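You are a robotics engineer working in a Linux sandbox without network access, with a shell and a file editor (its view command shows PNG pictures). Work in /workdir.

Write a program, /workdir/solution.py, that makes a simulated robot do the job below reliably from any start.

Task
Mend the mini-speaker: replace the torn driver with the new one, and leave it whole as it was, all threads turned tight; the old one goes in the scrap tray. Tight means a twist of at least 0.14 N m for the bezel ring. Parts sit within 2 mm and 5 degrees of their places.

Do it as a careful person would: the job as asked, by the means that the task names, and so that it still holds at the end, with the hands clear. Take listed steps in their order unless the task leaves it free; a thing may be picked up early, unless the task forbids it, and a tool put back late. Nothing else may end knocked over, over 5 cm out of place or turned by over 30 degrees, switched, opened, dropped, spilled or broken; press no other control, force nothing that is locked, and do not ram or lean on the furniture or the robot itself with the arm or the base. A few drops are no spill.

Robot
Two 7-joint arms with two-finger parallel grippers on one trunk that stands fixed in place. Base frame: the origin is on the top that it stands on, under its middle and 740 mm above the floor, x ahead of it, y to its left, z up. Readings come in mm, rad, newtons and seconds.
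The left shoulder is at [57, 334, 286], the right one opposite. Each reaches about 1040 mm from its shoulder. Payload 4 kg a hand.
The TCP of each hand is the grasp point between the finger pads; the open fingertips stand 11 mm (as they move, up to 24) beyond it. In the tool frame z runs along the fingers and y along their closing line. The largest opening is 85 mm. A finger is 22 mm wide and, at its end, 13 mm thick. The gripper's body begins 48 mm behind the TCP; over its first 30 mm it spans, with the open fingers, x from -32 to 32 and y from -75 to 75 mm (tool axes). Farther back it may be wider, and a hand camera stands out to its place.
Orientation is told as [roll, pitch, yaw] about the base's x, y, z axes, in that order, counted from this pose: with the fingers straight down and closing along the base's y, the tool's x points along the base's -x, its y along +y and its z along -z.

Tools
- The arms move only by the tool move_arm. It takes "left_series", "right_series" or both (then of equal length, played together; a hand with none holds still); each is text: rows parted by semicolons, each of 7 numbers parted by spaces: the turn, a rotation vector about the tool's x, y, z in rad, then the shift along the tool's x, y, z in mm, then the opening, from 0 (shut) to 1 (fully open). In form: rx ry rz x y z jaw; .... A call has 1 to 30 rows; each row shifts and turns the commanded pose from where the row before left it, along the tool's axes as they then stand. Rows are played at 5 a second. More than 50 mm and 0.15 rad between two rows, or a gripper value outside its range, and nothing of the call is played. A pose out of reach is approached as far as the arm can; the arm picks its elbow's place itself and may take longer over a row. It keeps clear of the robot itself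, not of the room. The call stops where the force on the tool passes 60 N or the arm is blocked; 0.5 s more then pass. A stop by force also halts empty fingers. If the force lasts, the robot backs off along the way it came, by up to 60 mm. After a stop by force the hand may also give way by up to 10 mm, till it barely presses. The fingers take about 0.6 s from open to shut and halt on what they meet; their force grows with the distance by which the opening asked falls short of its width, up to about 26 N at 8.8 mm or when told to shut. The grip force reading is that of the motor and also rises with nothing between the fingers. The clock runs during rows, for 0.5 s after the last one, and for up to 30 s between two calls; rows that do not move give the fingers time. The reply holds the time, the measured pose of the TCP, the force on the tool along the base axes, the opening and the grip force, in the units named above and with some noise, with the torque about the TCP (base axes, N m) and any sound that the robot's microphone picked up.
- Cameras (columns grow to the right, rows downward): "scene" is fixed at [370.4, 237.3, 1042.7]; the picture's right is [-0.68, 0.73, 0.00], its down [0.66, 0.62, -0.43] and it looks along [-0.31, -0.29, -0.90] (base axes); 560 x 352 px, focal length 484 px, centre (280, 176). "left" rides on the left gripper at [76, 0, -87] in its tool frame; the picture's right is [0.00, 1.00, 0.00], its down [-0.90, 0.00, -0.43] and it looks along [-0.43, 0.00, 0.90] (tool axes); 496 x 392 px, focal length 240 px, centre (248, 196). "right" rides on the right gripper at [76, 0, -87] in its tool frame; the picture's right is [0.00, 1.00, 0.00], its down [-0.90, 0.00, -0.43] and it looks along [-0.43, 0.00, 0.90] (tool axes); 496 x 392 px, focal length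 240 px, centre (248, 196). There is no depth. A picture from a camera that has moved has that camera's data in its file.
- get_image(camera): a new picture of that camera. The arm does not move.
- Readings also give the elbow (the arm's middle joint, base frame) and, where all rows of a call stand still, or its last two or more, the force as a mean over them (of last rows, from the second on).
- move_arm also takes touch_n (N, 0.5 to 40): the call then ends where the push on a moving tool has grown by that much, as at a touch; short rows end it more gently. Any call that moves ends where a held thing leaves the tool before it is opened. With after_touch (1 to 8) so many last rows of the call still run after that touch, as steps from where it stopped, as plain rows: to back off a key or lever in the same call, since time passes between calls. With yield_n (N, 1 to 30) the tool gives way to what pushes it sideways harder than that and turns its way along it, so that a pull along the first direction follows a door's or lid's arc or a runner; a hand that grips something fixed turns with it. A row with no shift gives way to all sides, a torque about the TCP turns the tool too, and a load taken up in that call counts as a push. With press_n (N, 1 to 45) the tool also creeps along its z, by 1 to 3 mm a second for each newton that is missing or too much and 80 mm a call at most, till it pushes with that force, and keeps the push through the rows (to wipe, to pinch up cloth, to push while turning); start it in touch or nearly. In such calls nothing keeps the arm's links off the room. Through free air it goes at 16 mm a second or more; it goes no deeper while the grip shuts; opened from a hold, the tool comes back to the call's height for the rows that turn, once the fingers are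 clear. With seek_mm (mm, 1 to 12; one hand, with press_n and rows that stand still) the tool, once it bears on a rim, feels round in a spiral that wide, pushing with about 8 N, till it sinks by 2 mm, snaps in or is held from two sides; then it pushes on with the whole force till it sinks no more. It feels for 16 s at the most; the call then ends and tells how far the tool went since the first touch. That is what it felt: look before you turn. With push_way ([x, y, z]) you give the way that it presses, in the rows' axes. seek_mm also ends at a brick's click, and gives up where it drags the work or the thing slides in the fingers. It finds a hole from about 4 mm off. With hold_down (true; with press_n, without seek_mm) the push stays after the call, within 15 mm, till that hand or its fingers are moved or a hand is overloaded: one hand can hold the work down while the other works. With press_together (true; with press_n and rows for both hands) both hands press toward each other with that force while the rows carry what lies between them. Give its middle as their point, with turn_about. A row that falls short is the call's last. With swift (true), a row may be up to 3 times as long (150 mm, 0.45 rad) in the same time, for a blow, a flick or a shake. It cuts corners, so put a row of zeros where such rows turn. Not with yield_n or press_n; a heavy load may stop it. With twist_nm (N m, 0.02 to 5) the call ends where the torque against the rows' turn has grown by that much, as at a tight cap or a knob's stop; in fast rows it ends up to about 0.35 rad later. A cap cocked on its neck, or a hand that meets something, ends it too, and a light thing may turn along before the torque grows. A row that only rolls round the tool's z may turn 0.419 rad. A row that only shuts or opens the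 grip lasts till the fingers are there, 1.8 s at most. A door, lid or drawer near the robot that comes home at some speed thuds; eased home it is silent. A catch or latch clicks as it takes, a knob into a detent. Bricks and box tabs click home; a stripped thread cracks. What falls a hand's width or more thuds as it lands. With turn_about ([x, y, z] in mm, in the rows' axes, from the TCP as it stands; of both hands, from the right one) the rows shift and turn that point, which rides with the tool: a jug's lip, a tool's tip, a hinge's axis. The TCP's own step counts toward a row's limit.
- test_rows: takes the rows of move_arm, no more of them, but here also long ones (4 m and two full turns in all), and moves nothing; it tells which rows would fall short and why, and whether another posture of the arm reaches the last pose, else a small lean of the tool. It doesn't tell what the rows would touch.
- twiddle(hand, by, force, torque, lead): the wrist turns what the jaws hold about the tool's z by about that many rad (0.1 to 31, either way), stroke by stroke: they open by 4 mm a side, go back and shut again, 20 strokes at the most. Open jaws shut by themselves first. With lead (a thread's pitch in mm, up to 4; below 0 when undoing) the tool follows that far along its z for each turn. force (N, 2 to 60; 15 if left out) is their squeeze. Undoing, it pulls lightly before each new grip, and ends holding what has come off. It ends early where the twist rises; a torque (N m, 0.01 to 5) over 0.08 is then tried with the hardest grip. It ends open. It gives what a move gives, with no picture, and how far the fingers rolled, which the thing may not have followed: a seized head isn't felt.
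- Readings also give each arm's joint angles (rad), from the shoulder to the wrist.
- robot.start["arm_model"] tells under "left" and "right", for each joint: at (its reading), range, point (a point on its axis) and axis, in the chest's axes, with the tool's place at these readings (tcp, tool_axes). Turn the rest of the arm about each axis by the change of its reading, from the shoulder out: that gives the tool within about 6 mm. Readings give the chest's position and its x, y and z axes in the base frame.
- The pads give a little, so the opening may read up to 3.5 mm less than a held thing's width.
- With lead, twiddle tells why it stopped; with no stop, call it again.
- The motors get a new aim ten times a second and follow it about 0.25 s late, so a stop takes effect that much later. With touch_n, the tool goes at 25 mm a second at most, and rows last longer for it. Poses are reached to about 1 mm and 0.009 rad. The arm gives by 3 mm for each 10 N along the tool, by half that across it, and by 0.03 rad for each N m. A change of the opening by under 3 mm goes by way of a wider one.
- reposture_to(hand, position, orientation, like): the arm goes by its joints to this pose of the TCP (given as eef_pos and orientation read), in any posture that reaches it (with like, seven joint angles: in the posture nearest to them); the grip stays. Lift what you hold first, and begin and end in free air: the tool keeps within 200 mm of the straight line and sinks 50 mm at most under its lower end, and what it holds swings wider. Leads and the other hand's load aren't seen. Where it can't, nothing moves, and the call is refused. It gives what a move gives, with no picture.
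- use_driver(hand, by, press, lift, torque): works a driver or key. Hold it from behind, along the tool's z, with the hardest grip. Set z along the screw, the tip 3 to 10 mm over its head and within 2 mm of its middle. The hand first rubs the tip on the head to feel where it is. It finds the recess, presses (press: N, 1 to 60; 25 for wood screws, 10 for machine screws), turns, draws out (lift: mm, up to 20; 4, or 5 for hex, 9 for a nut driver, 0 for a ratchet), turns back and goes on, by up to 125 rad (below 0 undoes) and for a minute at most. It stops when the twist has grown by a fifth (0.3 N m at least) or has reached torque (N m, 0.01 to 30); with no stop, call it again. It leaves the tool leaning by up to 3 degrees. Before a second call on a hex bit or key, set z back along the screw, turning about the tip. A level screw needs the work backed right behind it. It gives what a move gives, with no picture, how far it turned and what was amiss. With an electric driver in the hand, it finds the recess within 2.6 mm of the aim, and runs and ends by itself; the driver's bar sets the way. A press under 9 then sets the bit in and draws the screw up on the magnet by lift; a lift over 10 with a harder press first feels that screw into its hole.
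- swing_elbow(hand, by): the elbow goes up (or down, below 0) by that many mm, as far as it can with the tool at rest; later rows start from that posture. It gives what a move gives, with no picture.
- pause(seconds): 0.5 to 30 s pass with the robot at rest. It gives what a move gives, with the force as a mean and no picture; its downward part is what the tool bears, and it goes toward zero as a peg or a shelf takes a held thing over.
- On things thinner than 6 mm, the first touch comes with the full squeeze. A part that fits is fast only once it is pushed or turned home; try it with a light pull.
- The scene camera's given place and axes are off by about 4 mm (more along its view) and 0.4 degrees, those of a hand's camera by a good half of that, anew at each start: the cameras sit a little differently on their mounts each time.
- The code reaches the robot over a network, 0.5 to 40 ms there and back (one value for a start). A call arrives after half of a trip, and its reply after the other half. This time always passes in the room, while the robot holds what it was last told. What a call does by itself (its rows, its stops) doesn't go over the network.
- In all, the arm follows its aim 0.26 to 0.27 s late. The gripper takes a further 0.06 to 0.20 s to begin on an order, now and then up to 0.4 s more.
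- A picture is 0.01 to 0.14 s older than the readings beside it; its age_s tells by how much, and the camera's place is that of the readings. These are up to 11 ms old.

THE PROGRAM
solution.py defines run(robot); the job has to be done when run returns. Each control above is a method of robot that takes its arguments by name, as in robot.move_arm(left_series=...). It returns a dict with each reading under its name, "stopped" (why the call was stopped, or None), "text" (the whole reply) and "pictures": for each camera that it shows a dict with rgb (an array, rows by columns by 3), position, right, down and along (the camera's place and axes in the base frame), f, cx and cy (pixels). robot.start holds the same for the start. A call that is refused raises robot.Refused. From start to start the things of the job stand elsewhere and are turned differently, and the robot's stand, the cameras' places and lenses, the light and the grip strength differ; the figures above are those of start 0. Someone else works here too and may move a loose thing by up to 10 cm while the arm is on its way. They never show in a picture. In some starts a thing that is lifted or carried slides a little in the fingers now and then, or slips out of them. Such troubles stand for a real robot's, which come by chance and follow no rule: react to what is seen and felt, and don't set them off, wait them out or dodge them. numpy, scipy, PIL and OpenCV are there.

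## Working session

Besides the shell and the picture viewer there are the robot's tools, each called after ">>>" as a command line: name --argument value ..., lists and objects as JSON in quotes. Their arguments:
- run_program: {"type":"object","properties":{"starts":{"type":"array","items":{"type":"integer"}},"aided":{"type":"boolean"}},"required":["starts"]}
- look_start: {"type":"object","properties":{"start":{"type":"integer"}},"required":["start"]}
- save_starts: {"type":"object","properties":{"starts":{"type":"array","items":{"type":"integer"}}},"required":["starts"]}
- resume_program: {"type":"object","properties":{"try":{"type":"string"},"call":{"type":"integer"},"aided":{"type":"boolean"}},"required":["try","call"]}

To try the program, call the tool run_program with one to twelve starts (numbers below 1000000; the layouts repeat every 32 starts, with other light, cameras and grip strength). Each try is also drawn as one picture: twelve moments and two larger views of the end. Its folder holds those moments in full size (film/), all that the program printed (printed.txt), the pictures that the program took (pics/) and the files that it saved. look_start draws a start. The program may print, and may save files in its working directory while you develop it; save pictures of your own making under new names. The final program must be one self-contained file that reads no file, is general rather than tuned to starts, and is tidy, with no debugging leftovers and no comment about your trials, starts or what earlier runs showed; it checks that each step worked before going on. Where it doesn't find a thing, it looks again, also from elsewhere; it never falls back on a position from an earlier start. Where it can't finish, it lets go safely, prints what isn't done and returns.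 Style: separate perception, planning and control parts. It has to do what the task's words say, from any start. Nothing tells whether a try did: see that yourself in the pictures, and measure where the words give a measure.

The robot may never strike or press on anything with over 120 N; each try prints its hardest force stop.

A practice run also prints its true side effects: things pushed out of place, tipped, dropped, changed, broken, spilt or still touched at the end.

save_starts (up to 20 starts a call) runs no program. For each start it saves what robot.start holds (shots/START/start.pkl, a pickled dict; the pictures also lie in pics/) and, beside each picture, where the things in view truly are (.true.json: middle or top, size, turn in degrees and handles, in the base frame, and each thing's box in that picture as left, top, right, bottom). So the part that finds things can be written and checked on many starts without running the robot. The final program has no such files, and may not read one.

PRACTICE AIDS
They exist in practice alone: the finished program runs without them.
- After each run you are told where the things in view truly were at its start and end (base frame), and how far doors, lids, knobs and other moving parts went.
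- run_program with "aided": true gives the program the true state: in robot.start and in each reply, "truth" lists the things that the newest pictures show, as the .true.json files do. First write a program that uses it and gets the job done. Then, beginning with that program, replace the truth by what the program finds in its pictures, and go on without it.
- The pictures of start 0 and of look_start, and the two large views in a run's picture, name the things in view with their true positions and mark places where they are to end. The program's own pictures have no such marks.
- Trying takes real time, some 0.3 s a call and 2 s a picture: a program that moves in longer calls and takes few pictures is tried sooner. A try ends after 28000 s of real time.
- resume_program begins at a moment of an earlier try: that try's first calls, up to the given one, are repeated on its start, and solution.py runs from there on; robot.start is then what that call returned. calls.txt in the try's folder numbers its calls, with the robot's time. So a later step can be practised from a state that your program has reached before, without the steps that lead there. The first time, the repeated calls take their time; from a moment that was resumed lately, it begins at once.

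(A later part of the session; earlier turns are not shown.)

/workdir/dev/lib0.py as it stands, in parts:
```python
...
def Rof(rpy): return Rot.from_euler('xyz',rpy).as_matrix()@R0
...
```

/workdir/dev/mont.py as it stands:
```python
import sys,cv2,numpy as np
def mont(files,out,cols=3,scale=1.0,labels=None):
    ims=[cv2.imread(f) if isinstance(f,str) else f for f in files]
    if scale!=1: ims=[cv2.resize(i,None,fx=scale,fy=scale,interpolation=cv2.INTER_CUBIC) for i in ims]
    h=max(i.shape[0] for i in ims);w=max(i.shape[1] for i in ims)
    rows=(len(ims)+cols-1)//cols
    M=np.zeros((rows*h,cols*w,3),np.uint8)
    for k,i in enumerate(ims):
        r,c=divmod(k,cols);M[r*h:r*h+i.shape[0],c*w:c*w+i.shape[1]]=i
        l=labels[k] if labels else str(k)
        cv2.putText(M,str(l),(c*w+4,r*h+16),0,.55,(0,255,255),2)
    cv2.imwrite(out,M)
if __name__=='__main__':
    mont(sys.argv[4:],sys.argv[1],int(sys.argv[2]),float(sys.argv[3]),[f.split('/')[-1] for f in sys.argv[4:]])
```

View /workdir/dev/m1.png

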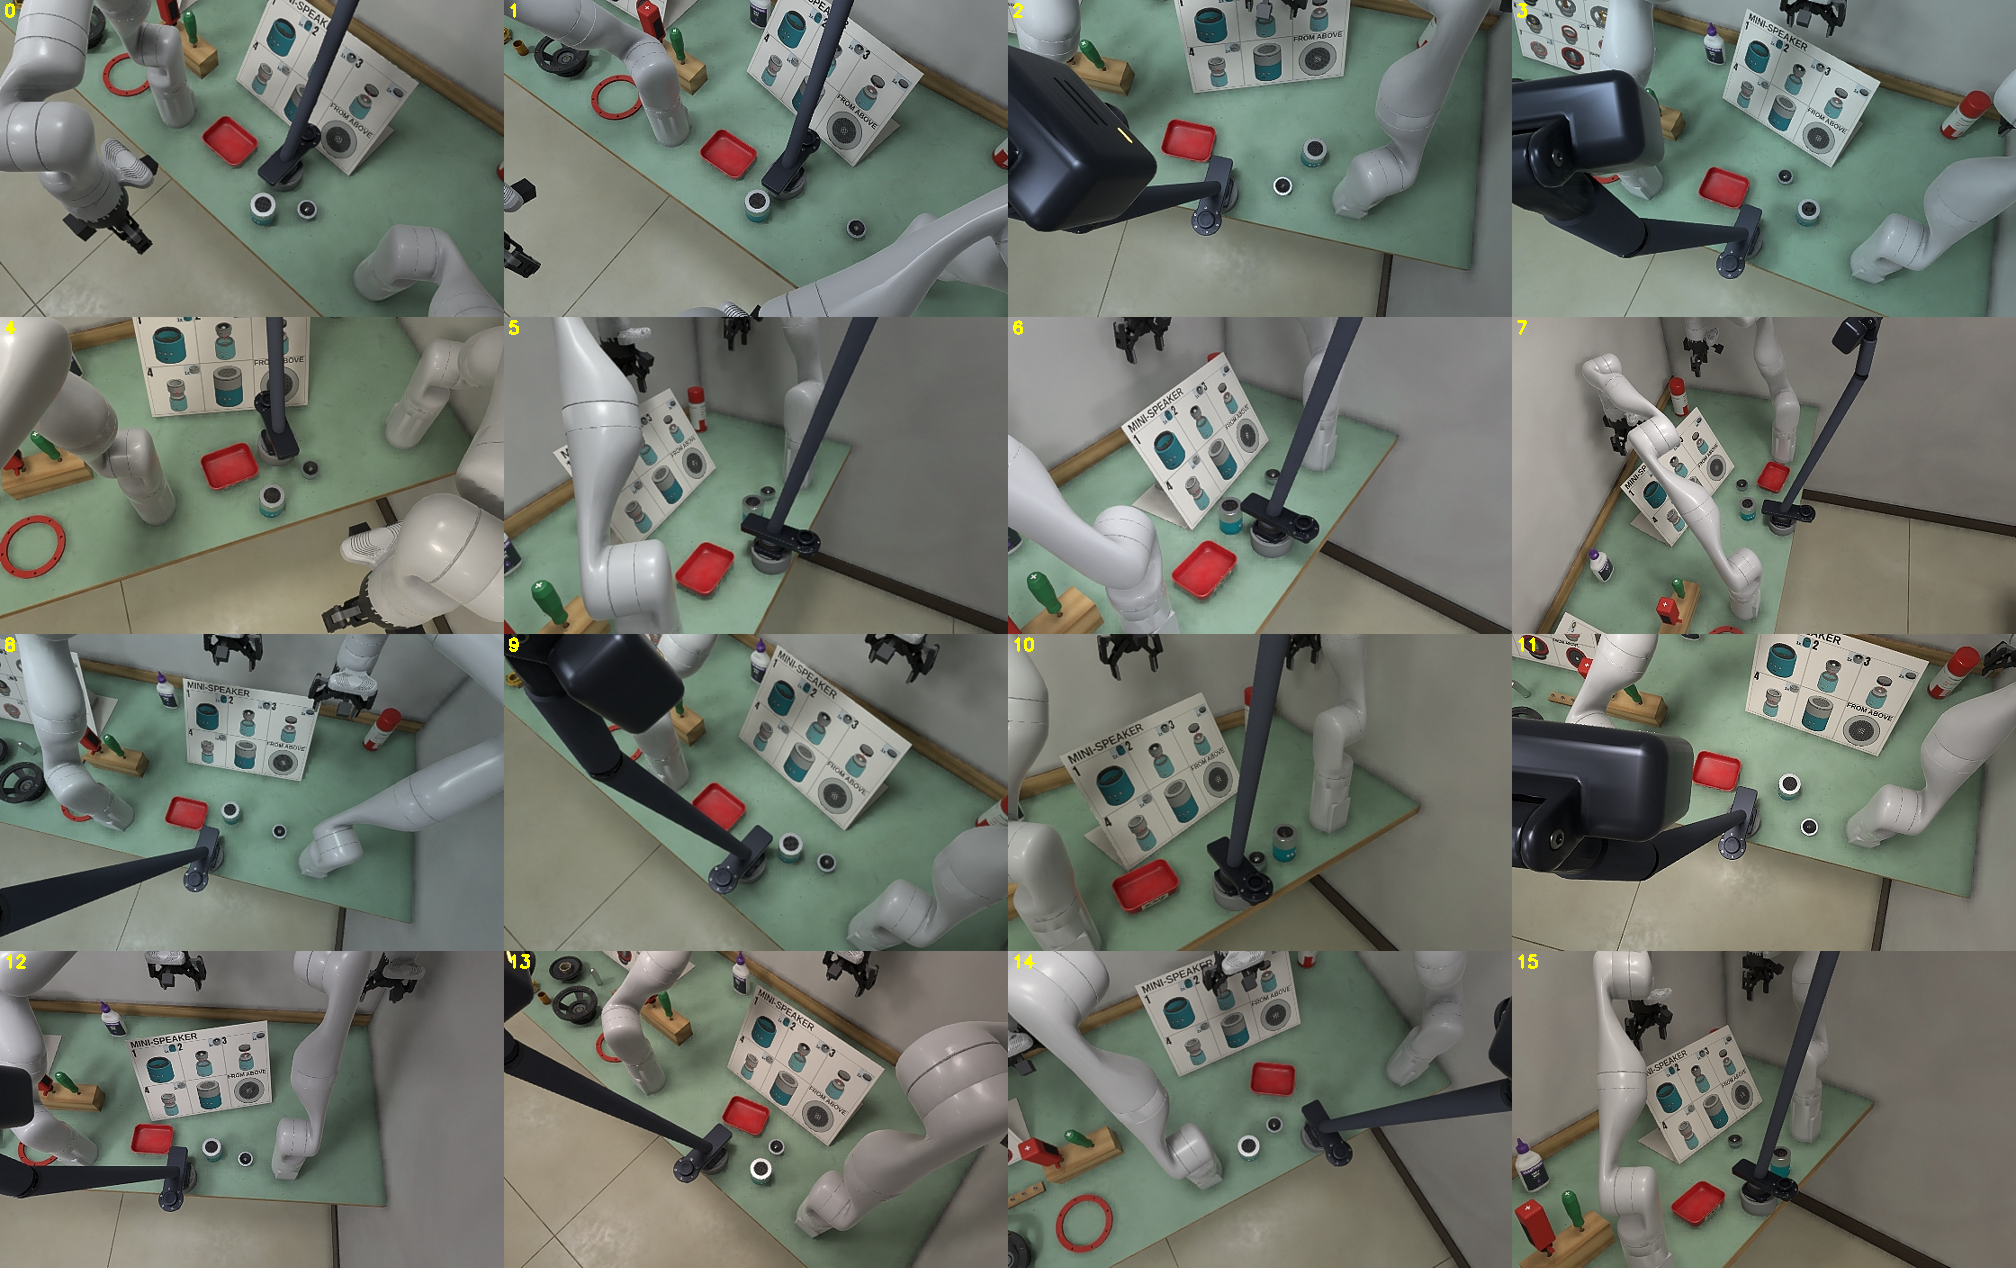

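```bash
cd /workdir; python3 - <<'E'
import sys; sys.path.insert(0,'dev')
from mont import mont
import cv2
P='runs/014_start8/pics/%d_left.png'
C=[(142,245,195),(152,247,235),(162,250,182),(162,365,66),(164,241,160),(174,246,225),(183,224,66),(183,245,178),(186,247,160),(195,247,222),(207,245,150),(209,248,164),(221,247,225),(231,244,195),(240,225,62),(251,247,200),(254,241,182),(262,247,250),(270,247,230),(233,140,152)]
ims=[]
for n,x,y in C:
    im=cv2.imread(P%n); im=cv2.copyMakeBorder(im,80,80,80,80,0)
    c=im[y+80-66:y+80+66,x+80-66:x+80+66]
    c=(255*(c/255.)**0.7).astype('uint8')
    ims.append(c)
mont(ims,'dev/m1.png',5,3,[c[0] for c in C])
E
```

```text
(no output)
```

View /workdir/dev/m1.png

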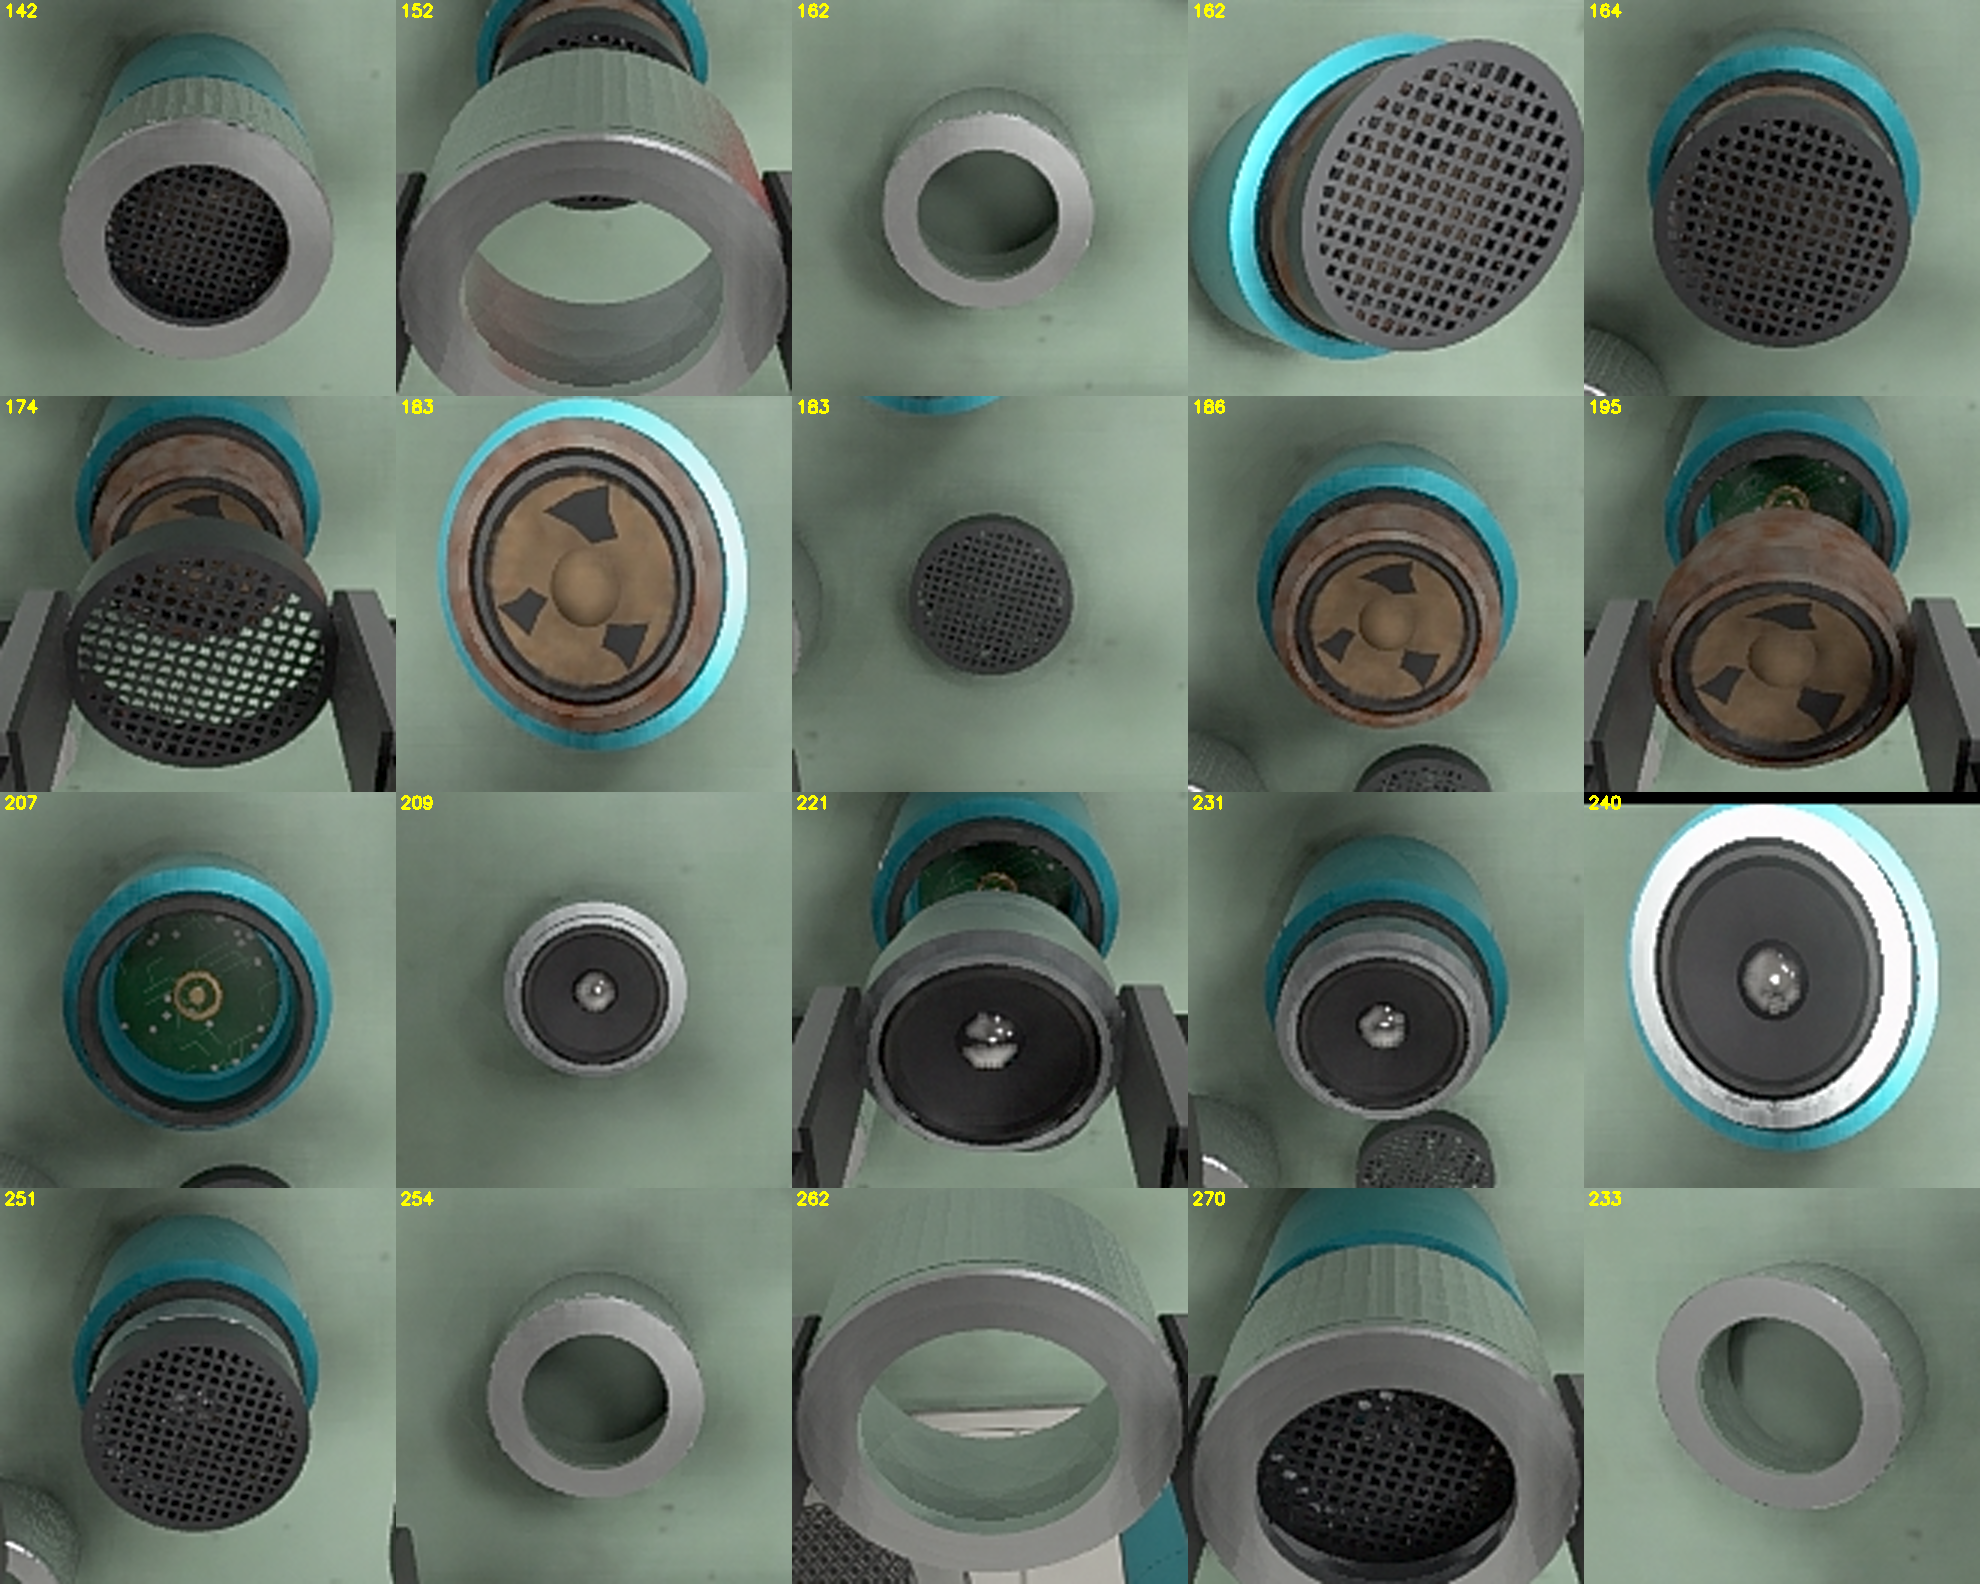

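```bash
cd /workdir; cat > dev/ov.py <<'E'
import sys,pickle,cv2,numpy as np
sys.path.insert(0,'dev')
from mont import mont
from lib0 import Rof
def proj(p,P):
    d=np.asarray(P,float)-p['position']; z=d@np.array(p['along'])
    return np.stack([p['cx']+p['f']*(d@np.array(p['right']))/z,p['cy']+p['f']*(d@np.array(p['down']))/z],-1)
def box(x0,x1,y0,y1,z0,z1):
    C=np.array([[x,y,z] for x in(x0,x1) for y in(y0,y1) for z in(z0,z1)],float)
    return [(C[i],C[j]) for i in range(8) for j in range(i) if bin(i^j).count('1')==1]
E_=box(-32,32,-75,75,-48,-78)+box(55,100,-62,62,-72,-125)+box(-11,11,42,56,11,-15)+box(-11,11,-42,-56,11,-15)
ims=[]
for s,h in[(0,'left'),(4,'left'),(8,'right'),(7,'left'),(12,'right'),(14,'left'),(9,'right'),(22,'left'),(24,'right'),(25,'right'),(27,'left'),(16,'right')]:
    st=pickle.load(open(f'shots/{s}/start.pkl','rb')); p=st['pictures']['scene']
    for hh in('left','right'):
        R=Rof(st[hh+'_orientation']); t=np.array(st[hh+'_eef_pos'])
        c=proj(p,t+R@[20,0,-70])
        if not(20<c[0]<540 and 20<c[1]<330): continue
        im=cv2.resize((255*(p['rgb'][...,::-1]/255.)**.6).astype('uint8'),None,fx=3,fy=3,interpolation=cv2.INTER_CUBIC)
        for a,b in E_:
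            A=proj(p,t+R@a)*3;B=proj(p,t+R@b)*3
            cv2.line(im,tuple(A.astype(int)),tuple(B.astype(int)),(0,0,255),1)
        im=cv2.copyMakeBorder(im,240,240,240,240,0); x,y=(c*3).astype(int)
        ims.append(im[y:y+480,x:x+480])
mont(ims[:12],'dev/m1.png',4,1)
E
python3 dev/ov.py
```

```text
(no output)
```

View /workdir/dev/m1.png

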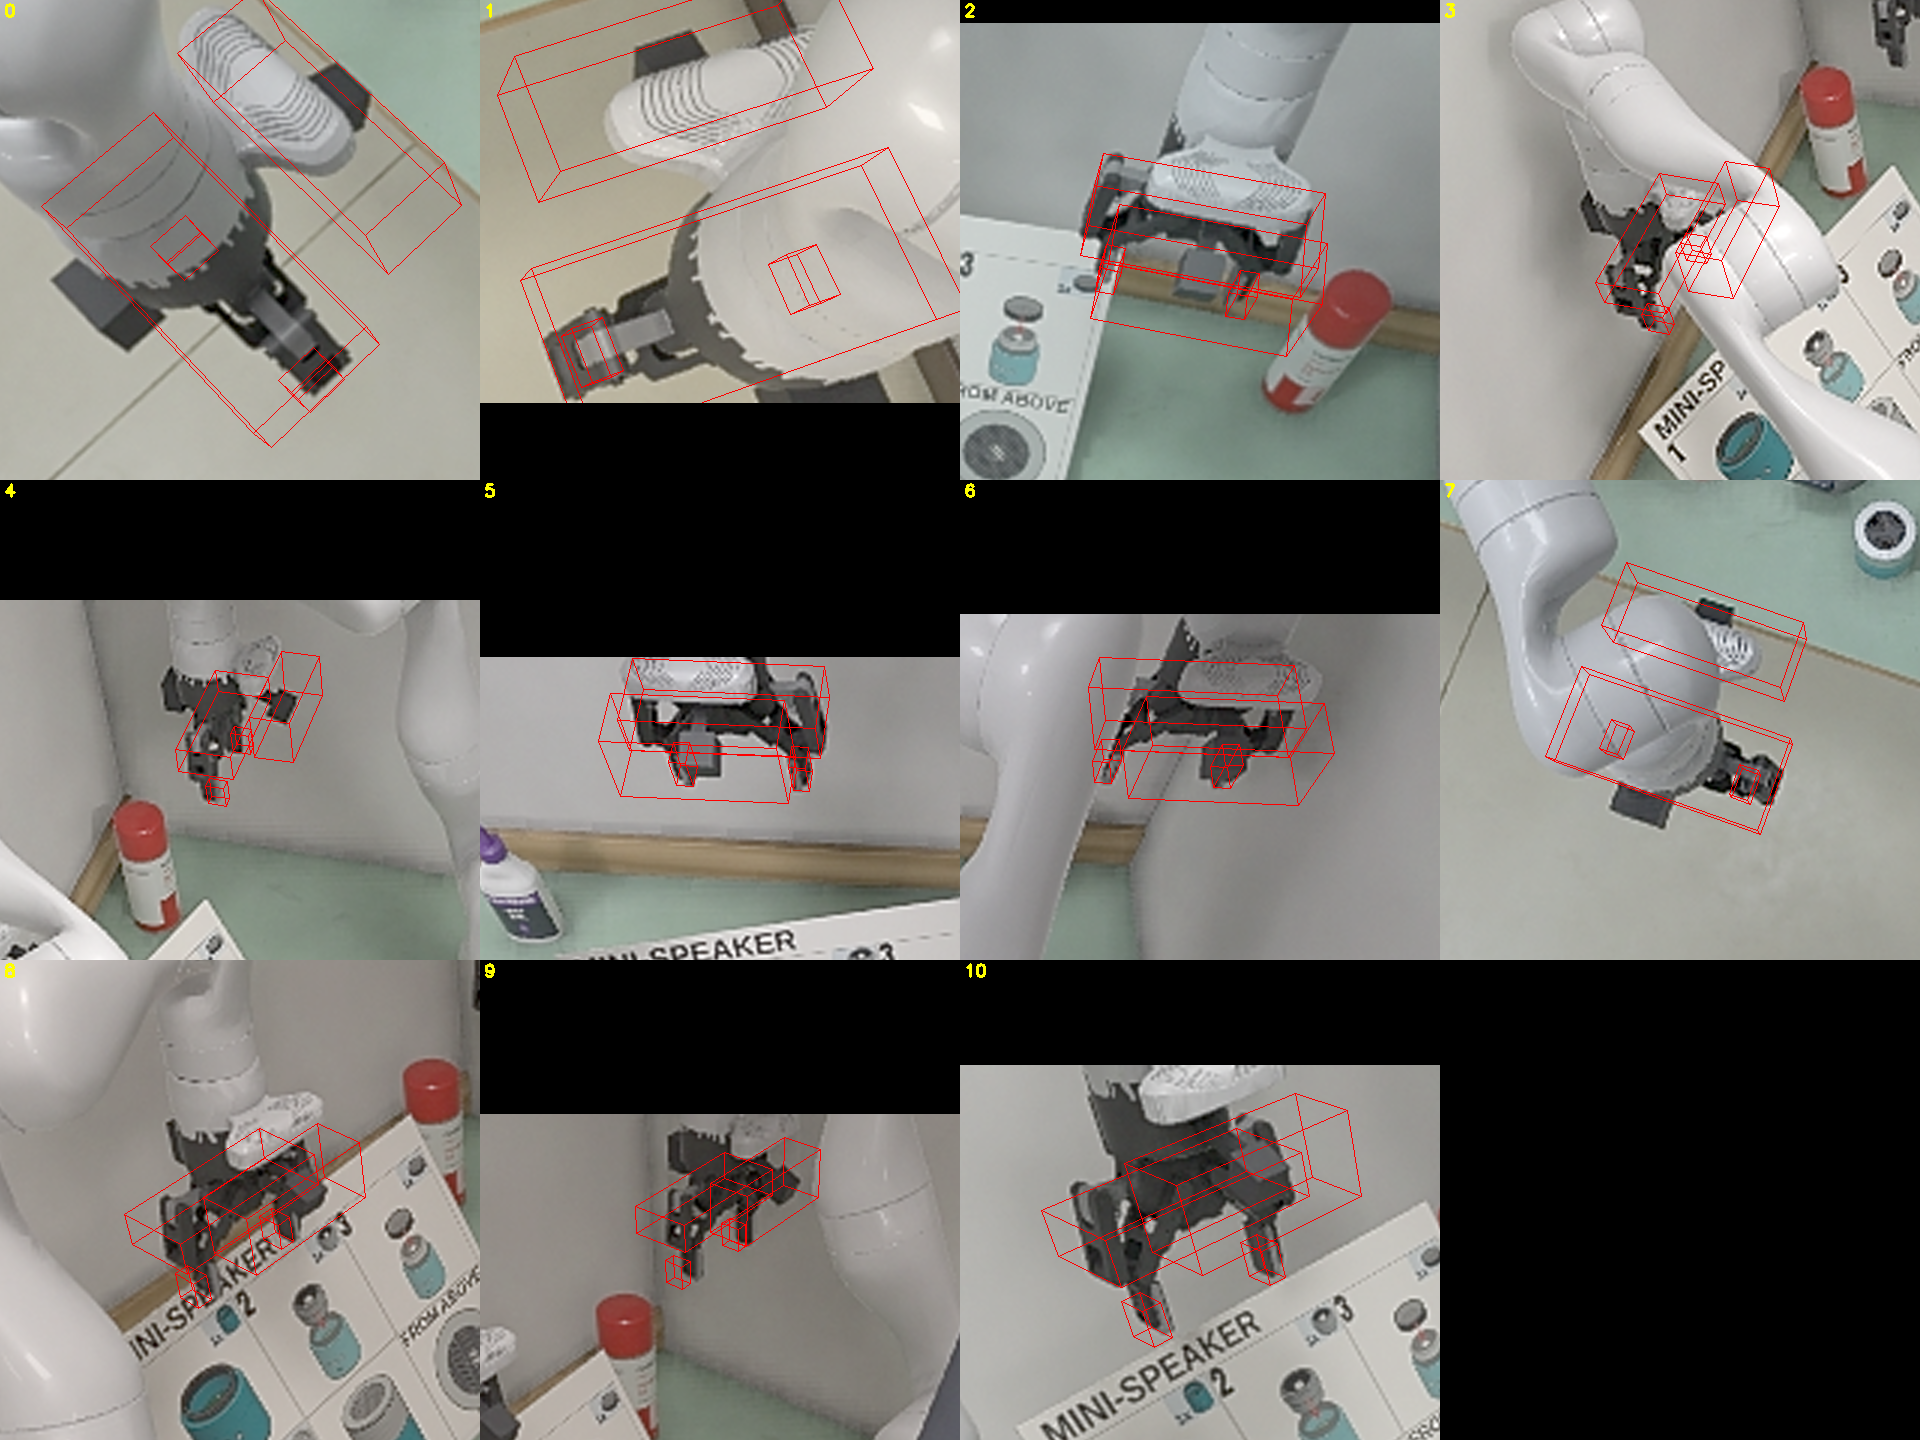

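```bash
cd /workdir; ls runs/004_start8/pics runs/017_start8/pics | grep png | tr '\n' ' '; cat > dev/prof.py <<'E'
import sys,json,cv2,numpy as np
from scipy import ndimage
sys.path.insert(0,'dev')
from mont import mont
def load(f):
    j=json.load(open(f.replace('.png','.json'))); j['rgb']=cv2.imread(f)[...,::-1].astype(float)
    return j
def proj(p,P):
    d=np.asarray(P,float)-p['position']; z=d@np.array(p['along'])
    return np.stack([p['cx']+p['f']*(d@np.array(p['right']))/z,p['cy']+p['f']*(d@np.array(p['down']))/z],-1)
def rect(p,c,z,h=36,s=6):
    g=np.arange(-h*s,h*s)/s
    X,Y=np.meshgrid(g,g,indexing='ij')
    uv=proj(p,np.stack([c[0]+X,c[1]+Y,0*X+z],-1))-0.5
    im=cv2.remap(p['rgb'].astype('float32'),uv[...,0].astype('float32'),uv[...,1].astype('float32'),cv2.INTER_CUBIC)
    im=(255*(np.clip(im,0,255)/255)**.7).astype('uint8')[...,::-1].copy()
    for k in range(-35,36,5):
        cv2.line(im,(h*s+k*s,h*s-4),(h*s+k*s,h*s+4),(0,0,255),1); cv2.line(im,(h*s-4,h*s+k*s),(h*s+4,h*s+k*s),(0,0,255),1)
    return im
if __name__=='__main__':
    P='runs/014_start8/pics/%d_left.png'
    L=[(142,(146,-40),79),(162,(232,-110),30),(183,(145,-41),66),(183,(145,-41),46),(207,(145,-41),54),(207,(145,-41),46),(209,(130,-205),27),(240,(145,-41),66),(183,(232,-30),10),(164,(146,-41),73),(164,(145,-41),46),(186,(145,-41),66)]
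    mont([rect(load(P%n),c,z) for n,c,z in L],'dev/m1.png',4,1,['%d z%d'%(n,z) for n,c,z in L])
E
python3 dev/prof.py
```

```text
000_left.png 000_right.png 000_scene.png 004_left.png 006_left.png 008_left.png 011_left.png 013_left.png 015_left.png 017_left.png 019_left.png 000_left.png 000_right.png 000_scene.png 010_left.png 026_left.png 037_left.png 045_left.png 061_left.png 076_left.png 096_left.png 107_left.png 131_left.png 157_left.png 158_left.png 185_left.png 187_left.png 192_left.png 197_left.png 200_left.png 210_left.png 213_left.png 230_left.png 233_left.png 243_left.png 246_left.png 260_left.png 263_left.png 279_left.png 283_left.png 289_left.png 
```

View /workdir/dev/m1.png

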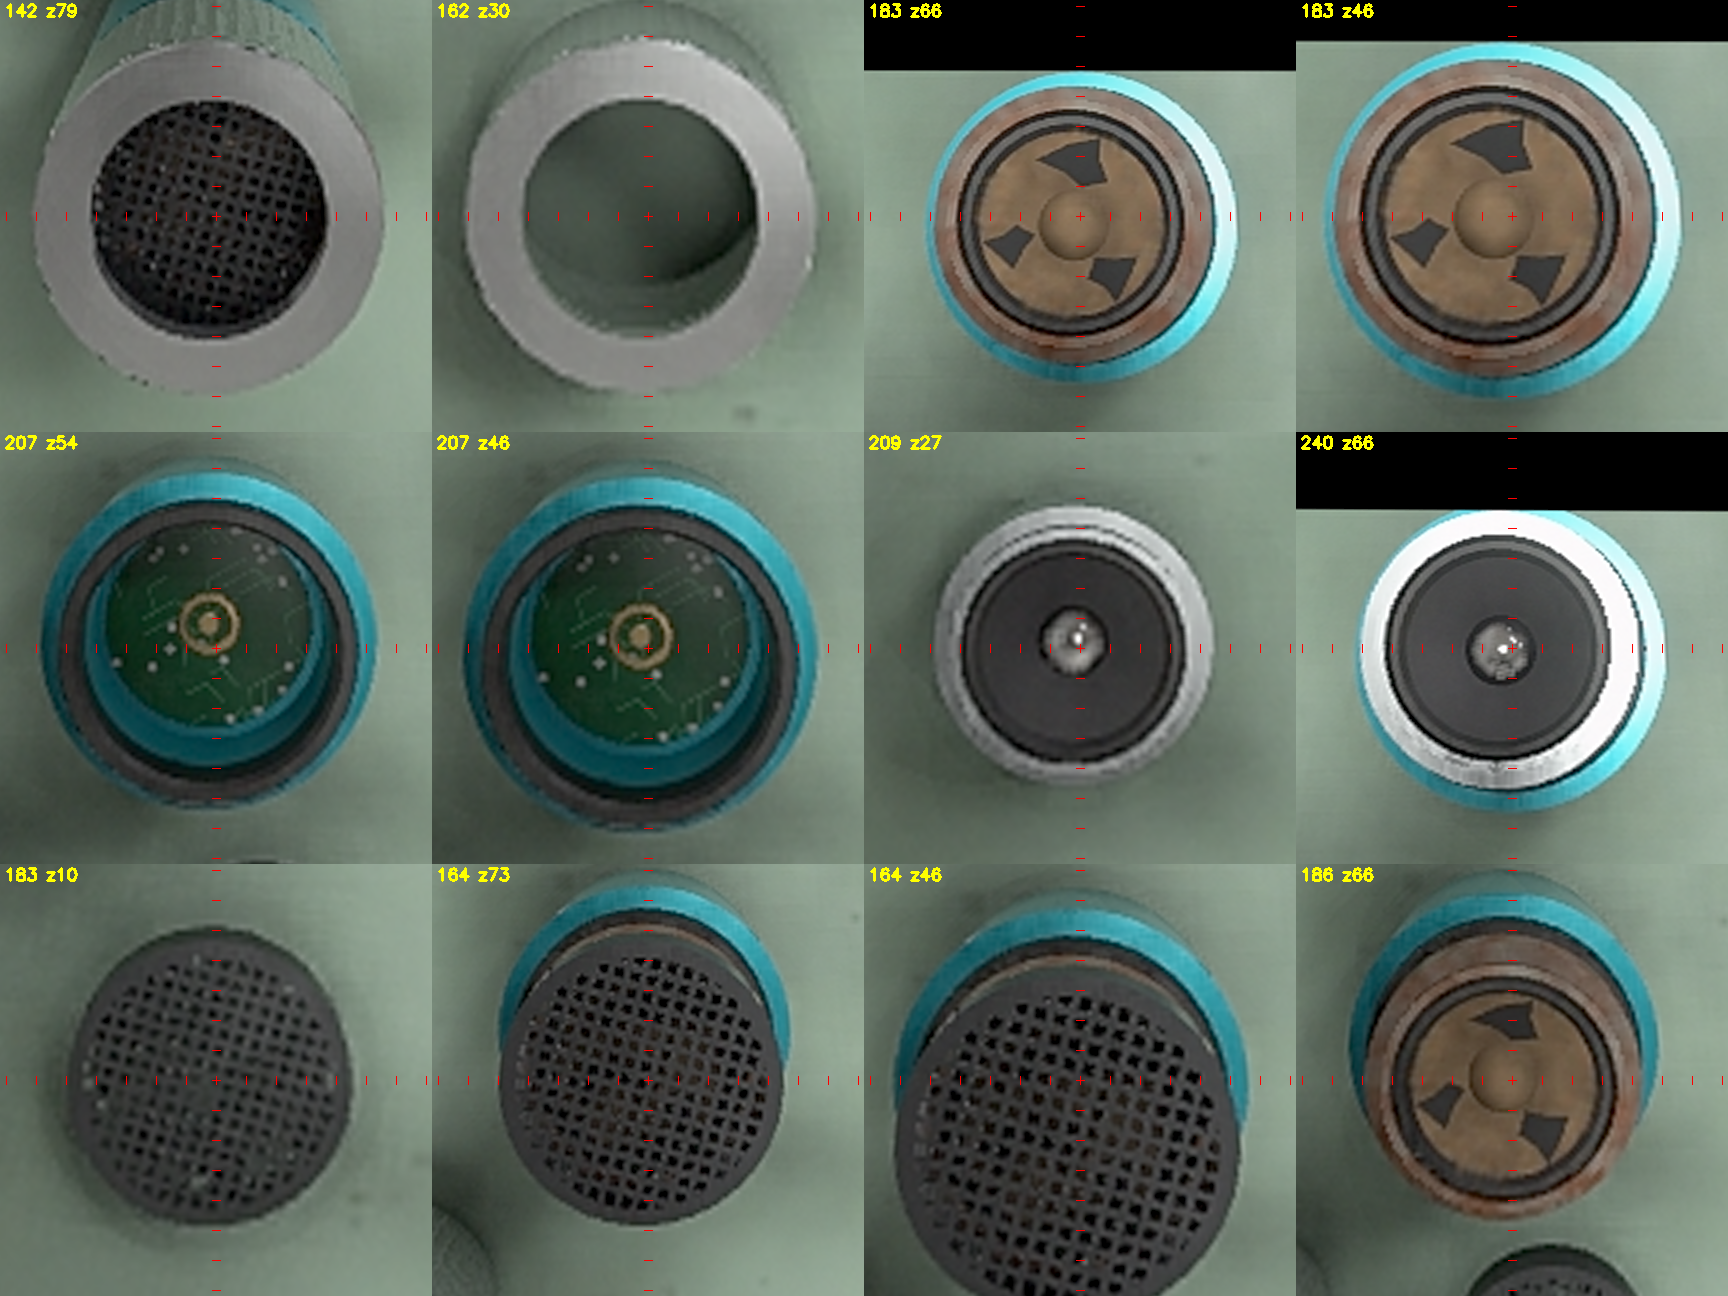

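```bash
mkdir -p /workdir/src; cd /workdir; cat > src/a_head.py <<'E'
"""Mend the mini-speaker: swap its torn driver for the new one.

The ring is unscrewed, ring and mesh cap are laid aside, the torn driver goes
into the scrap tray, the new one takes its place, and cap and ring go back on.
To turn the ring, the fingertips press on its top face: the press lets the
table hold the body, so that no hand comes near the speaker's buttons.

Units are mm, rad, N and N m, in the robot's base frame, where the table top is
z = 0. A pose is the vector [x, y, z, roll, pitch, yaw] of the TCP. Its yaw is
not wrapped, so it also tells how far the wrist is wound up.
"""
import itertools
import math
from dataclasses import dataclass, field
from typing import NamedTuple

import cv2
import numpy as np
from scipy import ndimage
from scipy.spatial.transform import Rotation


class Trouble(Exception):
    """A step could not be done."""


# =============================================================================
# What is known beforehand: the parts and the robot
# =============================================================================

class Part(NamedTuple):
    name: str
    radius: float
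    height: float
    seat: float     # height of its foot on the speaker
    tips: float     # height over its foot down to which the fingertips reach in a grip
    lead_in: float  # how far over its seat its foot can first meet the speaker


RING = Part("bezel ring", 29.5, 30.0, 49.0, 8.0, 24.0)
CAP = Part("mesh cap", 24.0, 10.0, 63.0, 2.5, 4.0)
NEW_DRIVER = Part("new driver", 23.5, 27.0, 39.0, 17.2, 15.0)
TORN_DRIVER = Part("torn driver", 23.5, 27.0, 39.0, 17.2, 15.0)
SPEAKER = Part("speaker", 29.5, 76.0, 0.0, 55.0, 0.0)

SHOULDER_HEIGHT = 46.0   # of the speaker's body; the tight ring rests on it
NECK_HEIGHT = 54.0
THREAD_PITCH = 1.5
THREAD_LENGTH = 14.2     # rad from tight to free
TRAY_SIZE = (130.0, 100.0)
TRAY_HEIGHT = 28.0
TRAY_FLOOR = 4.0

FULL_OPENING = 85.0
WRIST_LENGTH = 310.0
FINGERS_DOWN = np.diag([-1.0, 1.0, -1.0])
CAMERA_IN_TOOL = np.array([76.0, 0.0, -87.0])


def tip_length(opening):
    """How far the fingertips stand beyond the TCP at this opening."""
    return float(np.interp(opening, [0, 47, 59, 75, 85], [23.8, 21.3, 19.2, 14.8, 10.7]))


def pose_at(xy, z, yaw, roll=0.0, pitch=0.0):
    return np.array([xy[0], xy[1], z, roll, pitch, yaw], float)


def tool_axes(poses):
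    """The tool's axes as matrix columns, for one pose or an array of poses."""
    return Rotation.from_euler("xyz", np.asarray(poses)[..., 3:]).as_matrix() @ FINGERS_DOWN


def raised(pose, by):
    return pose + np.array([0, 0, by, 0, 0, 0], float)


def at_height(pose, z):
    return raised(pose, z - pose[2])


def wrapped(angle):
    return (angle + math.pi) % (2 * math.pi) - math.pi


def distance(a, b):
    """Distance between two places, seen from above."""
    return math.hypot(a[0] - b[0], a[1] - b[1])


class Cylinder(NamedTuple):
    """An upright cylinder that stands on the table."""
    centre: np.ndarray
    radius: float
    top: float

    def gap(self, points):
        across = np.hypot(points[..., 0] - self.centre[0], points[..., 1] - self.centre[1])
        return corner_gap(across - self.radius, points[..., 2] - self.top)


class Block(NamedTuple):
    """A box that stands on the table, turned about the vertical."""
    centre: np.ndarray
    size: tuple
    turn: float
    top: float

    def inset(self, points):
        """How far the points lie inside the outline, seen from above."""
        dx, dy = points[..., 0] - self.centre[0], points[..., 1] - self.centre[1]
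        cos, sin = math.cos(self.turn), math.sin(self.turn)
        return -corner_gap(np.abs(cos * dx + sin * dy) - self.size[0] / 2,
                           np.abs(cos * dy - sin * dx) - self.size[1] / 2)

    def gap(self, points):
        return corner_gap(-self.inset(points), points[..., 2] - self.top)


class Rod(NamedTuple):
    foot: np.ndarray
    head: np.ndarray
    radius: float

    def gap(self, points):
        axis = self.head - self.foot
        along = np.clip((points - self.foot) @ axis / (axis @ axis), 0, 1)
        return np.linalg.norm(points - self.foot - along[..., None] * axis, axis=-1) - self.radius


def corner_gap(a, b):
    """Signed distance to a square corner, from the distances to its two faces."""
    return np.hypot(np.maximum(a, 0), np.maximum(b, 0)) + np.minimum(np.maximum(a, b), 0)


# The robot's camera mast and the feet of its arms stand among the parts.
ROBOT_BODY = (
    Cylinder(np.zeros(2), 50.0, 50.0),
    Block(np.array([-21.0, 0.0]), (188.0, 54.0), 0.0, 112.0),
    Rod(np.array([0.0, 0.0, 110.0]), np.array([-180.0, 0.0, 810.0]), 23.0),
    Cylinder(np.array([60.0, 330.0]), 55.0, 350.0),
    Cylinder(np.array([60.0, -330.0]), 55.0, 350.0),
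)


def hand_boxes(opening):
    """Boxes (x, y and z ranges in the tool frame) that enclose fingers, hand and cameras."""
    tip, half = tip_length(opening), opening / 2
    fingers = [((-11.5, 11.5), (half, half + 13), (tip - 38, tip)),
               ((-19.5, 19.5), (half - 2, half + 24), (tip - 52, tip - 38)),
               ((-19.5, 19.5), (0, half + 33), (-78, tip - 52))]
    mirrored = [(x, (-y[1], -y[0]), z) for x, y, z in fingers]
    return fingers + mirrored + [((-32, 32), (-40, 40), (-100, -48)),
                                 ((32, 98), (-17, 17), (-114, -70)),
                                 ((-64, 40), (-34, 34), (-145, -98)),
                                 ((-42, 80), (-47, 47), (-185, -135)),
                                 ((-42, 42), (-42, 42), (-350, -185))]


@dataclass
class Load:
    """A part in the fingers, with the middle of its foot and its upward axis in the tool frame."""
    part: Part
    foot: np.ndarray
    axis: np.ndarray
    width: float

    def rims(self, heights, count=16):
        """Points around the part at these heights over its foot, in the tool frame."""
        across = np.cross([0.0, 1.0, 0.0], self.axis)
        across /= np.linalg.norm(across)
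        angles = np.linspace(0, 2 * math.pi, count, endpoint=False)[:, None]
        rim = np.cos(angles) * across + np.sin(angles) * np.cross(self.axis, across)
        return np.vstack([self.foot + h * self.axis + self.part.radius * rim for h in heights])
E
cat > src/c_plan.py <<'E'


# =============================================================================
# Planning
# =============================================================================

MARGIN = 10.0         # room that is wanted between hand and surroundings
LEAST_MARGIN = 2.0    # room without which a pose is not used
YAW_STEP = math.pi / 18


def hand_points(opening, load=None):
    """Points on the outside of the hand and of its load, in the tool frame."""
    clouds = []
    for box in hand_boxes(opening):
        spacing = 13.0 if box[2][0] > -80 else 26.0
        ticks = [np.linspace(lo, hi, int(math.ceil((hi - lo) / spacing)) + 1) for lo, hi in box]
        grid = np.array(list(itertools.product(*ticks)))
        on_face = np.isclose(grid[:, :, None], np.array(box, float)).any(axis=2)
        clouds.append(grid[on_face.sum(axis=1) >= 2])
    if load:
        clouds.append(load.rims(np.linspace(0, load.part.height, 4)))
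    return np.vstack(clouds)


def between(start, end, shift, turn):
    """Poses from start (left out) to end in equal steps of at most this shift and turn."""
    change = end - start
    count = max(1, math.ceil(max(np.linalg.norm(change[:3]) / shift,
                                 np.linalg.norm(change[3:]) / turn)))
    return start + np.arange(1, count + 1)[:, None] / count * change


class Reach:
    """Which poses one arm reaches with ease."""

    def __init__(self, start, hand):
        self.side = 1 if hand == "left" else -1
        self.shoulder = np.add(start["arm_model"][hand]["point"][1], start["chest position"])

    def wrist(self, poses):
        return poses[..., :3] - WRIST_LENGTH * tool_axes(poses)[..., 2] - self.shoulder

    def bearing(self, poses):
        wrist = self.wrist(poses)
        return np.arctan2(wrist[..., 1], wrist[..., 0])

    def spare(self, poses):
        """How far the wrist is from being too near to the shoulder, or too far from it."""
        span = np.linalg.norm(self.wrist(poses), axis=-1)
        return np.minimum(span - 258.0, 690.0 - span)

    def yaws(self, xy):
        """The yaws at this place that leave the last joint well inside its range."""
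        bearing = self.bearing(pose_at(xy, 0, 0))
        low, high = sorted(bearing + self.side * np.array([0.45, 5.0]))
        return np.arange(math.ceil(low / YAW_STEP), math.floor(high / YAW_STEP) + 1) * YAW_STEP

    def unwrap(self, pose, last_joint):
        """The same pose, with the yaw counted as the last joint is wound."""
        rough = self.bearing(pose) + self.side * (math.pi - last_joint)
        return np.append(pose[:5], rough + wrapped(pose[5] - rough))


class Planner:
    """Chooses poses and ways for one hand among the things on the table."""

    def __init__(self, reach, world):
        self.reach = reach
        self.world = world

    def room(self, poses, points, ignore=()):
        """For each pose, how far the points stay from all that is not to be touched."""
        poses = np.atleast_2d(poses)
        cloud = np.einsum("nij,kj->nki", tool_axes(poses), points) + poses[:, None, :3]
        gaps = [solid.gap(cloud).min(axis=1) for solid in self.world.obstacles(ignore)]
        return np.min(gaps + [self.reach.spare(poses) + MARGIN], axis=0)

    def column_room(self, poses, rise, points, ignore=()):
        """The same, for hands that go straight up from these poses by rise."""
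        lifts = np.linspace(0, rise, int(rise // 25) + 2)
        return np.min([self.room(raised(poses, lift), points, ignore) for lift in lifts], axis=0)

    def route(self, start, goal, points, ignore=()):
        """The shortest of a family of ways (up, across, down) that keeps its distance."""
        ends = self.room([start, goal], points, ignore)
        wanted = min(MARGIN, ends.min() - 1.0)
        best_room, best_way = -math.inf, None
        for way in sorted(self.ways(start, goal), key=self.way_cost):
            poses = np.vstack([between(a, b, 12.0, 0.15) for a, b in zip(way, way[1:])])
            room = self.room(poses[::4], points, ignore).min()
            if room > best_room:
                room = self.room(poses, points, ignore).min()
            if room > best_room:
                best_room, best_way = room, way
            if room >= wanted:
                break
        if best_room < min(LEAST_MARGIN, wanted):
            raise Trouble("there is no free way for the hand")
        return [b for a, b in zip(best_way, best_way[1:]) if not np.allclose(a, b, atol=1e-3)]

    @staticmethod
    def ways(start, goal):
        base = max(start[2], goal[2])
        middle = (start + goal) / 2
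        corners = [middle[:2] + [ahead, 0] for ahead in (45, 90, 140)]
        corners += [np.array([x, 0.0]) for x in (140, 190) if start[1] * goal[1] < 0]
        for z in [base] + [z for z in (75, 105, 135, 170, 220, 330) if z > base + 5]:
            up, over = at_height(start, z), at_height(goal, z)
            yield [start, up, over, goal]
            yield [start, up, np.append(up[:3], over[3:]), over, goal]
            yield [start, up, np.append(over[:3], up[3:]), over, goal]
            for xy in corners:
                leaving, arriving = np.r_[xy, up[2:]], np.r_[xy, over[2:]]
                yield [start, up, (leaving + arriving) / 2, over, goal]
                yield [start, up, leaving, arriving, over, goal]

    @staticmethod
    def way_cost(way):
        steps = np.abs(np.diff(way, axis=0))
        return np.hypot(steps[:, 0], steps[:, 1]).sum() + 2 * steps[:, 2].sum() + 10 * len(way)
E
cat > src/d_arm.py <<'E'


# =============================================================================
# Control
# =============================================================================

class Readings:
    """Makes the robot's calls and keeps their newest readings."""

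    def __init__(self, robot):
        self.robot = robot
        self.values = dict(robot.start)

    def call(self, name, **arguments):
        reply = getattr(self.robot, name)(**arguments)
        self.values.update(reply)
        return reply["stopped"]


class Arm:
    """Moves one arm and its fingers."""

    def __init__(self, readings, hand):
        self.readings = readings
        self.hand = hand
        self.reach = Reach(readings.robot.start, hand)
        self.jaw = FULL_OPENING   # the opening that is asked for
        self.load = None

    def read(self, name):
        return self.readings.values[f"{self.hand}_{name}"]

    @property
    def pose(self):
        pose = np.array([*self.read("eef_pos"), *self.read("orientation")], float)
        return self.reach.unwrap(pose, self.read("joint angles")[6])

    @property
    def opening(self):
        return self.read("width")

    @property
    def push(self):
        """The force with which the tool bears on what is under it."""
        return self.read("wrist_force")[2]

    def play(self, steps, **options):
        """Plays steps (turn and shift in the tool's axes); tells why they were stopped, if so."""
        jaw = min(self.jaw / FULL_OPENING, 1.0)
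        rows = [" ".join(f"{value:.4f}" for value in (*step, jaw)) for step in steps]
        for first in range(0, len(rows), 30):
            series = {f"{self.hand}_series": "; ".join(rows[first:first + 30])}
            stopped = self.readings.call("move_arm", **series, **options)
            if stopped:
                return stopped
        return None

    def move(self, goal, shift=40.0, still=0, **options):
        """Goes straight to the goal, then stands for so many rows."""
        start = self.pose
        poses = np.vstack([start, between(start, goal, shift, 0.14)])
        axes = tool_axes(poses)
        turns = Rotation.from_matrix(axes[:-1].transpose(0, 2, 1) @ axes[1:]).as_rotvec()
        shifts = np.einsum("nji,nj->ni", axes[:-1], np.diff(poses[:, :3], axis=0))
        return self.play([*np.hstack([turns, shifts]), *np.zeros((still, 6))], **options)

    def travel(self, goal, shift=40.0, still=0):
        """Goes to the goal through free air and makes sure that it got there."""
        for _ in range(3):
            if self.move(goal, shift, still):
                raise Trouble(f"the {self.hand} arm met something on its way")
            error = self.pose - goal
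            if np.linalg.norm(error[:3]) < 7 and np.abs(error[3:]).max() < 0.04:
                return
        raise Trouble(f"the {self.hand} arm cannot reach where it should")

    def home_in(self, goal, tolerance=0.45):
        """Corrects the pose until it is right; tells whether it touched something."""
        for _ in range(8):
            if np.linalg.norm((self.pose - goal) * [1, 1, 0.5, 25, 25, 5]) < tolerance:
                break
            if self.move(goal, touch_n=4):
                return True
        return False

    def feel_down(self, line, lowest, step=3.0):
        """Sinks along the vertical through a pose until it touches; tells whether it did."""
        while self.pose[2] > lowest + 0.7:
            z = self.pose[2]
            if self.move(at_height(line, max(z - step, lowest)), touch_n=3) or self.push > 3:
                return True
            if self.pose[2] > z + 3 * step:
                raise Trouble(f"the {self.hand} arm cannot sink")
        return False

    def set_jaw(self, opening):
        self.jaw = opening
        self.play(np.zeros((1, 6)))

    def picture(self):
        return self.readings.robot.get_image(camera=self.hand)["pictures"][self.hand]
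E
cat > dev/collect1.py <<'E'

import pickle
class FakeWorld:
    def __init__(s): s.solids={}
    def obstacles(s,ignore=()): return [*ROBOT_BODY]+[v for k,v in s.solids.items() if k not in ignore]
def run(robot):
    rd=Readings(robot); arms={h:Arm(rd,h) for h in('left','right')}; W=FakeWorld(); log=[]; T={}
    def look(a,tag):
        r=robot.get_image(camera=a.hand); p=dict(r['pictures'][a.hand])
        log.append(dict(tag=tag,hand=a.hand,pic=p,truth=r['truth'],pose=a.pose,opening=a.opening))
        pickle.dump(log,open('log.pkl','wb'))
        for t in r['truth']:
            if 'centre' in t and t['name'] in T and 'centre' in T[t['name']] and distance(t['centre'],T[t['name']]['centre'])>3: print('MOVED',t['name'],T[t['name']]['centre'],t['centre'],tag,rd.values['time'])
            T[t['name']]=t
    for t in robot.start['truth']: T[t['name']]=t
    for h,a in arms.items():
        a.travel(at_height(a.pose,max(a.pose[2],340)))
        a.travel(pose_at((280,130*a.reach.side),340,0,pitch=0.44),still=1); look(a,'survey')
    C=np.array(T['mini-speaker body']['centre'][:2]); N=np.array(T['new driver']['centre'][:2])
    h=max(arms,key=lambda h:min(arms[h].reach.spare(pose_at(C,60,0)),arms[h].reach.spare(pose_at(N,40,0))))
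    a=arms[h]; o=arms['left' if h=='right' else 'right']
    o.travel(pose_at((380,480*o.reach.side),360,o.reach.side*1.2))
    W.solids['s']=Cylinder(C,29.5,76); W.solids['n']=Cylinder(N,23.5,27)
    if 'leaflet' in T and T['leaflet']['centre'][0]>0:
        L=T['leaflet']; W.solids['l']=Block(np.array(L['centre'][:2])+[45,0],(420,193),math.radians(L['yaw']),265)
    P=Planner(a.reach,W); pts=hand_points(85)
    def goto(g):
        for w in P.route(a.pose,g,pts): a.travel(w,still=0)
        a.play(np.zeros((2,6)))
    goto(pose_at((180,0),330,a.reach.side*1.0))
    for name,xy,z,n in(('speaker',C,125,4),('speaker',C,190,1),('new',N,80,2)):
        ys=a.reach.yaws(xy); G=np.array([pose_at(xy,z,y) for y in ys]); r=P.room(G,pts); ok=G[r>8]
        if not len(ok): ok=G[[r.argmax()]]
        print(name,h,z,'ok',len(ok),'of',len(ys),end=' | ')
        for k in np.linspace(0,len(ok)-1,n).astype(int) if n>1 else [len(ok)//2]:
            try: goto(ok[k]); look(a,name)
            except Trouble as e: print('TROUBLE',e,np.round(ok[k],1),np.round(a.pose,1),rd.values['text'][-300:])
        print('elbow',a.read('elbow'),'q',a.read('joint angles'))
E
cat src/a_head.py src/c_plan.py src/d_arm.py dev/collect1.py > solution.py; python3 -c "
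import solution as S
print(S.hand_points(85).shape)"
```

```text
(360, 3)
```

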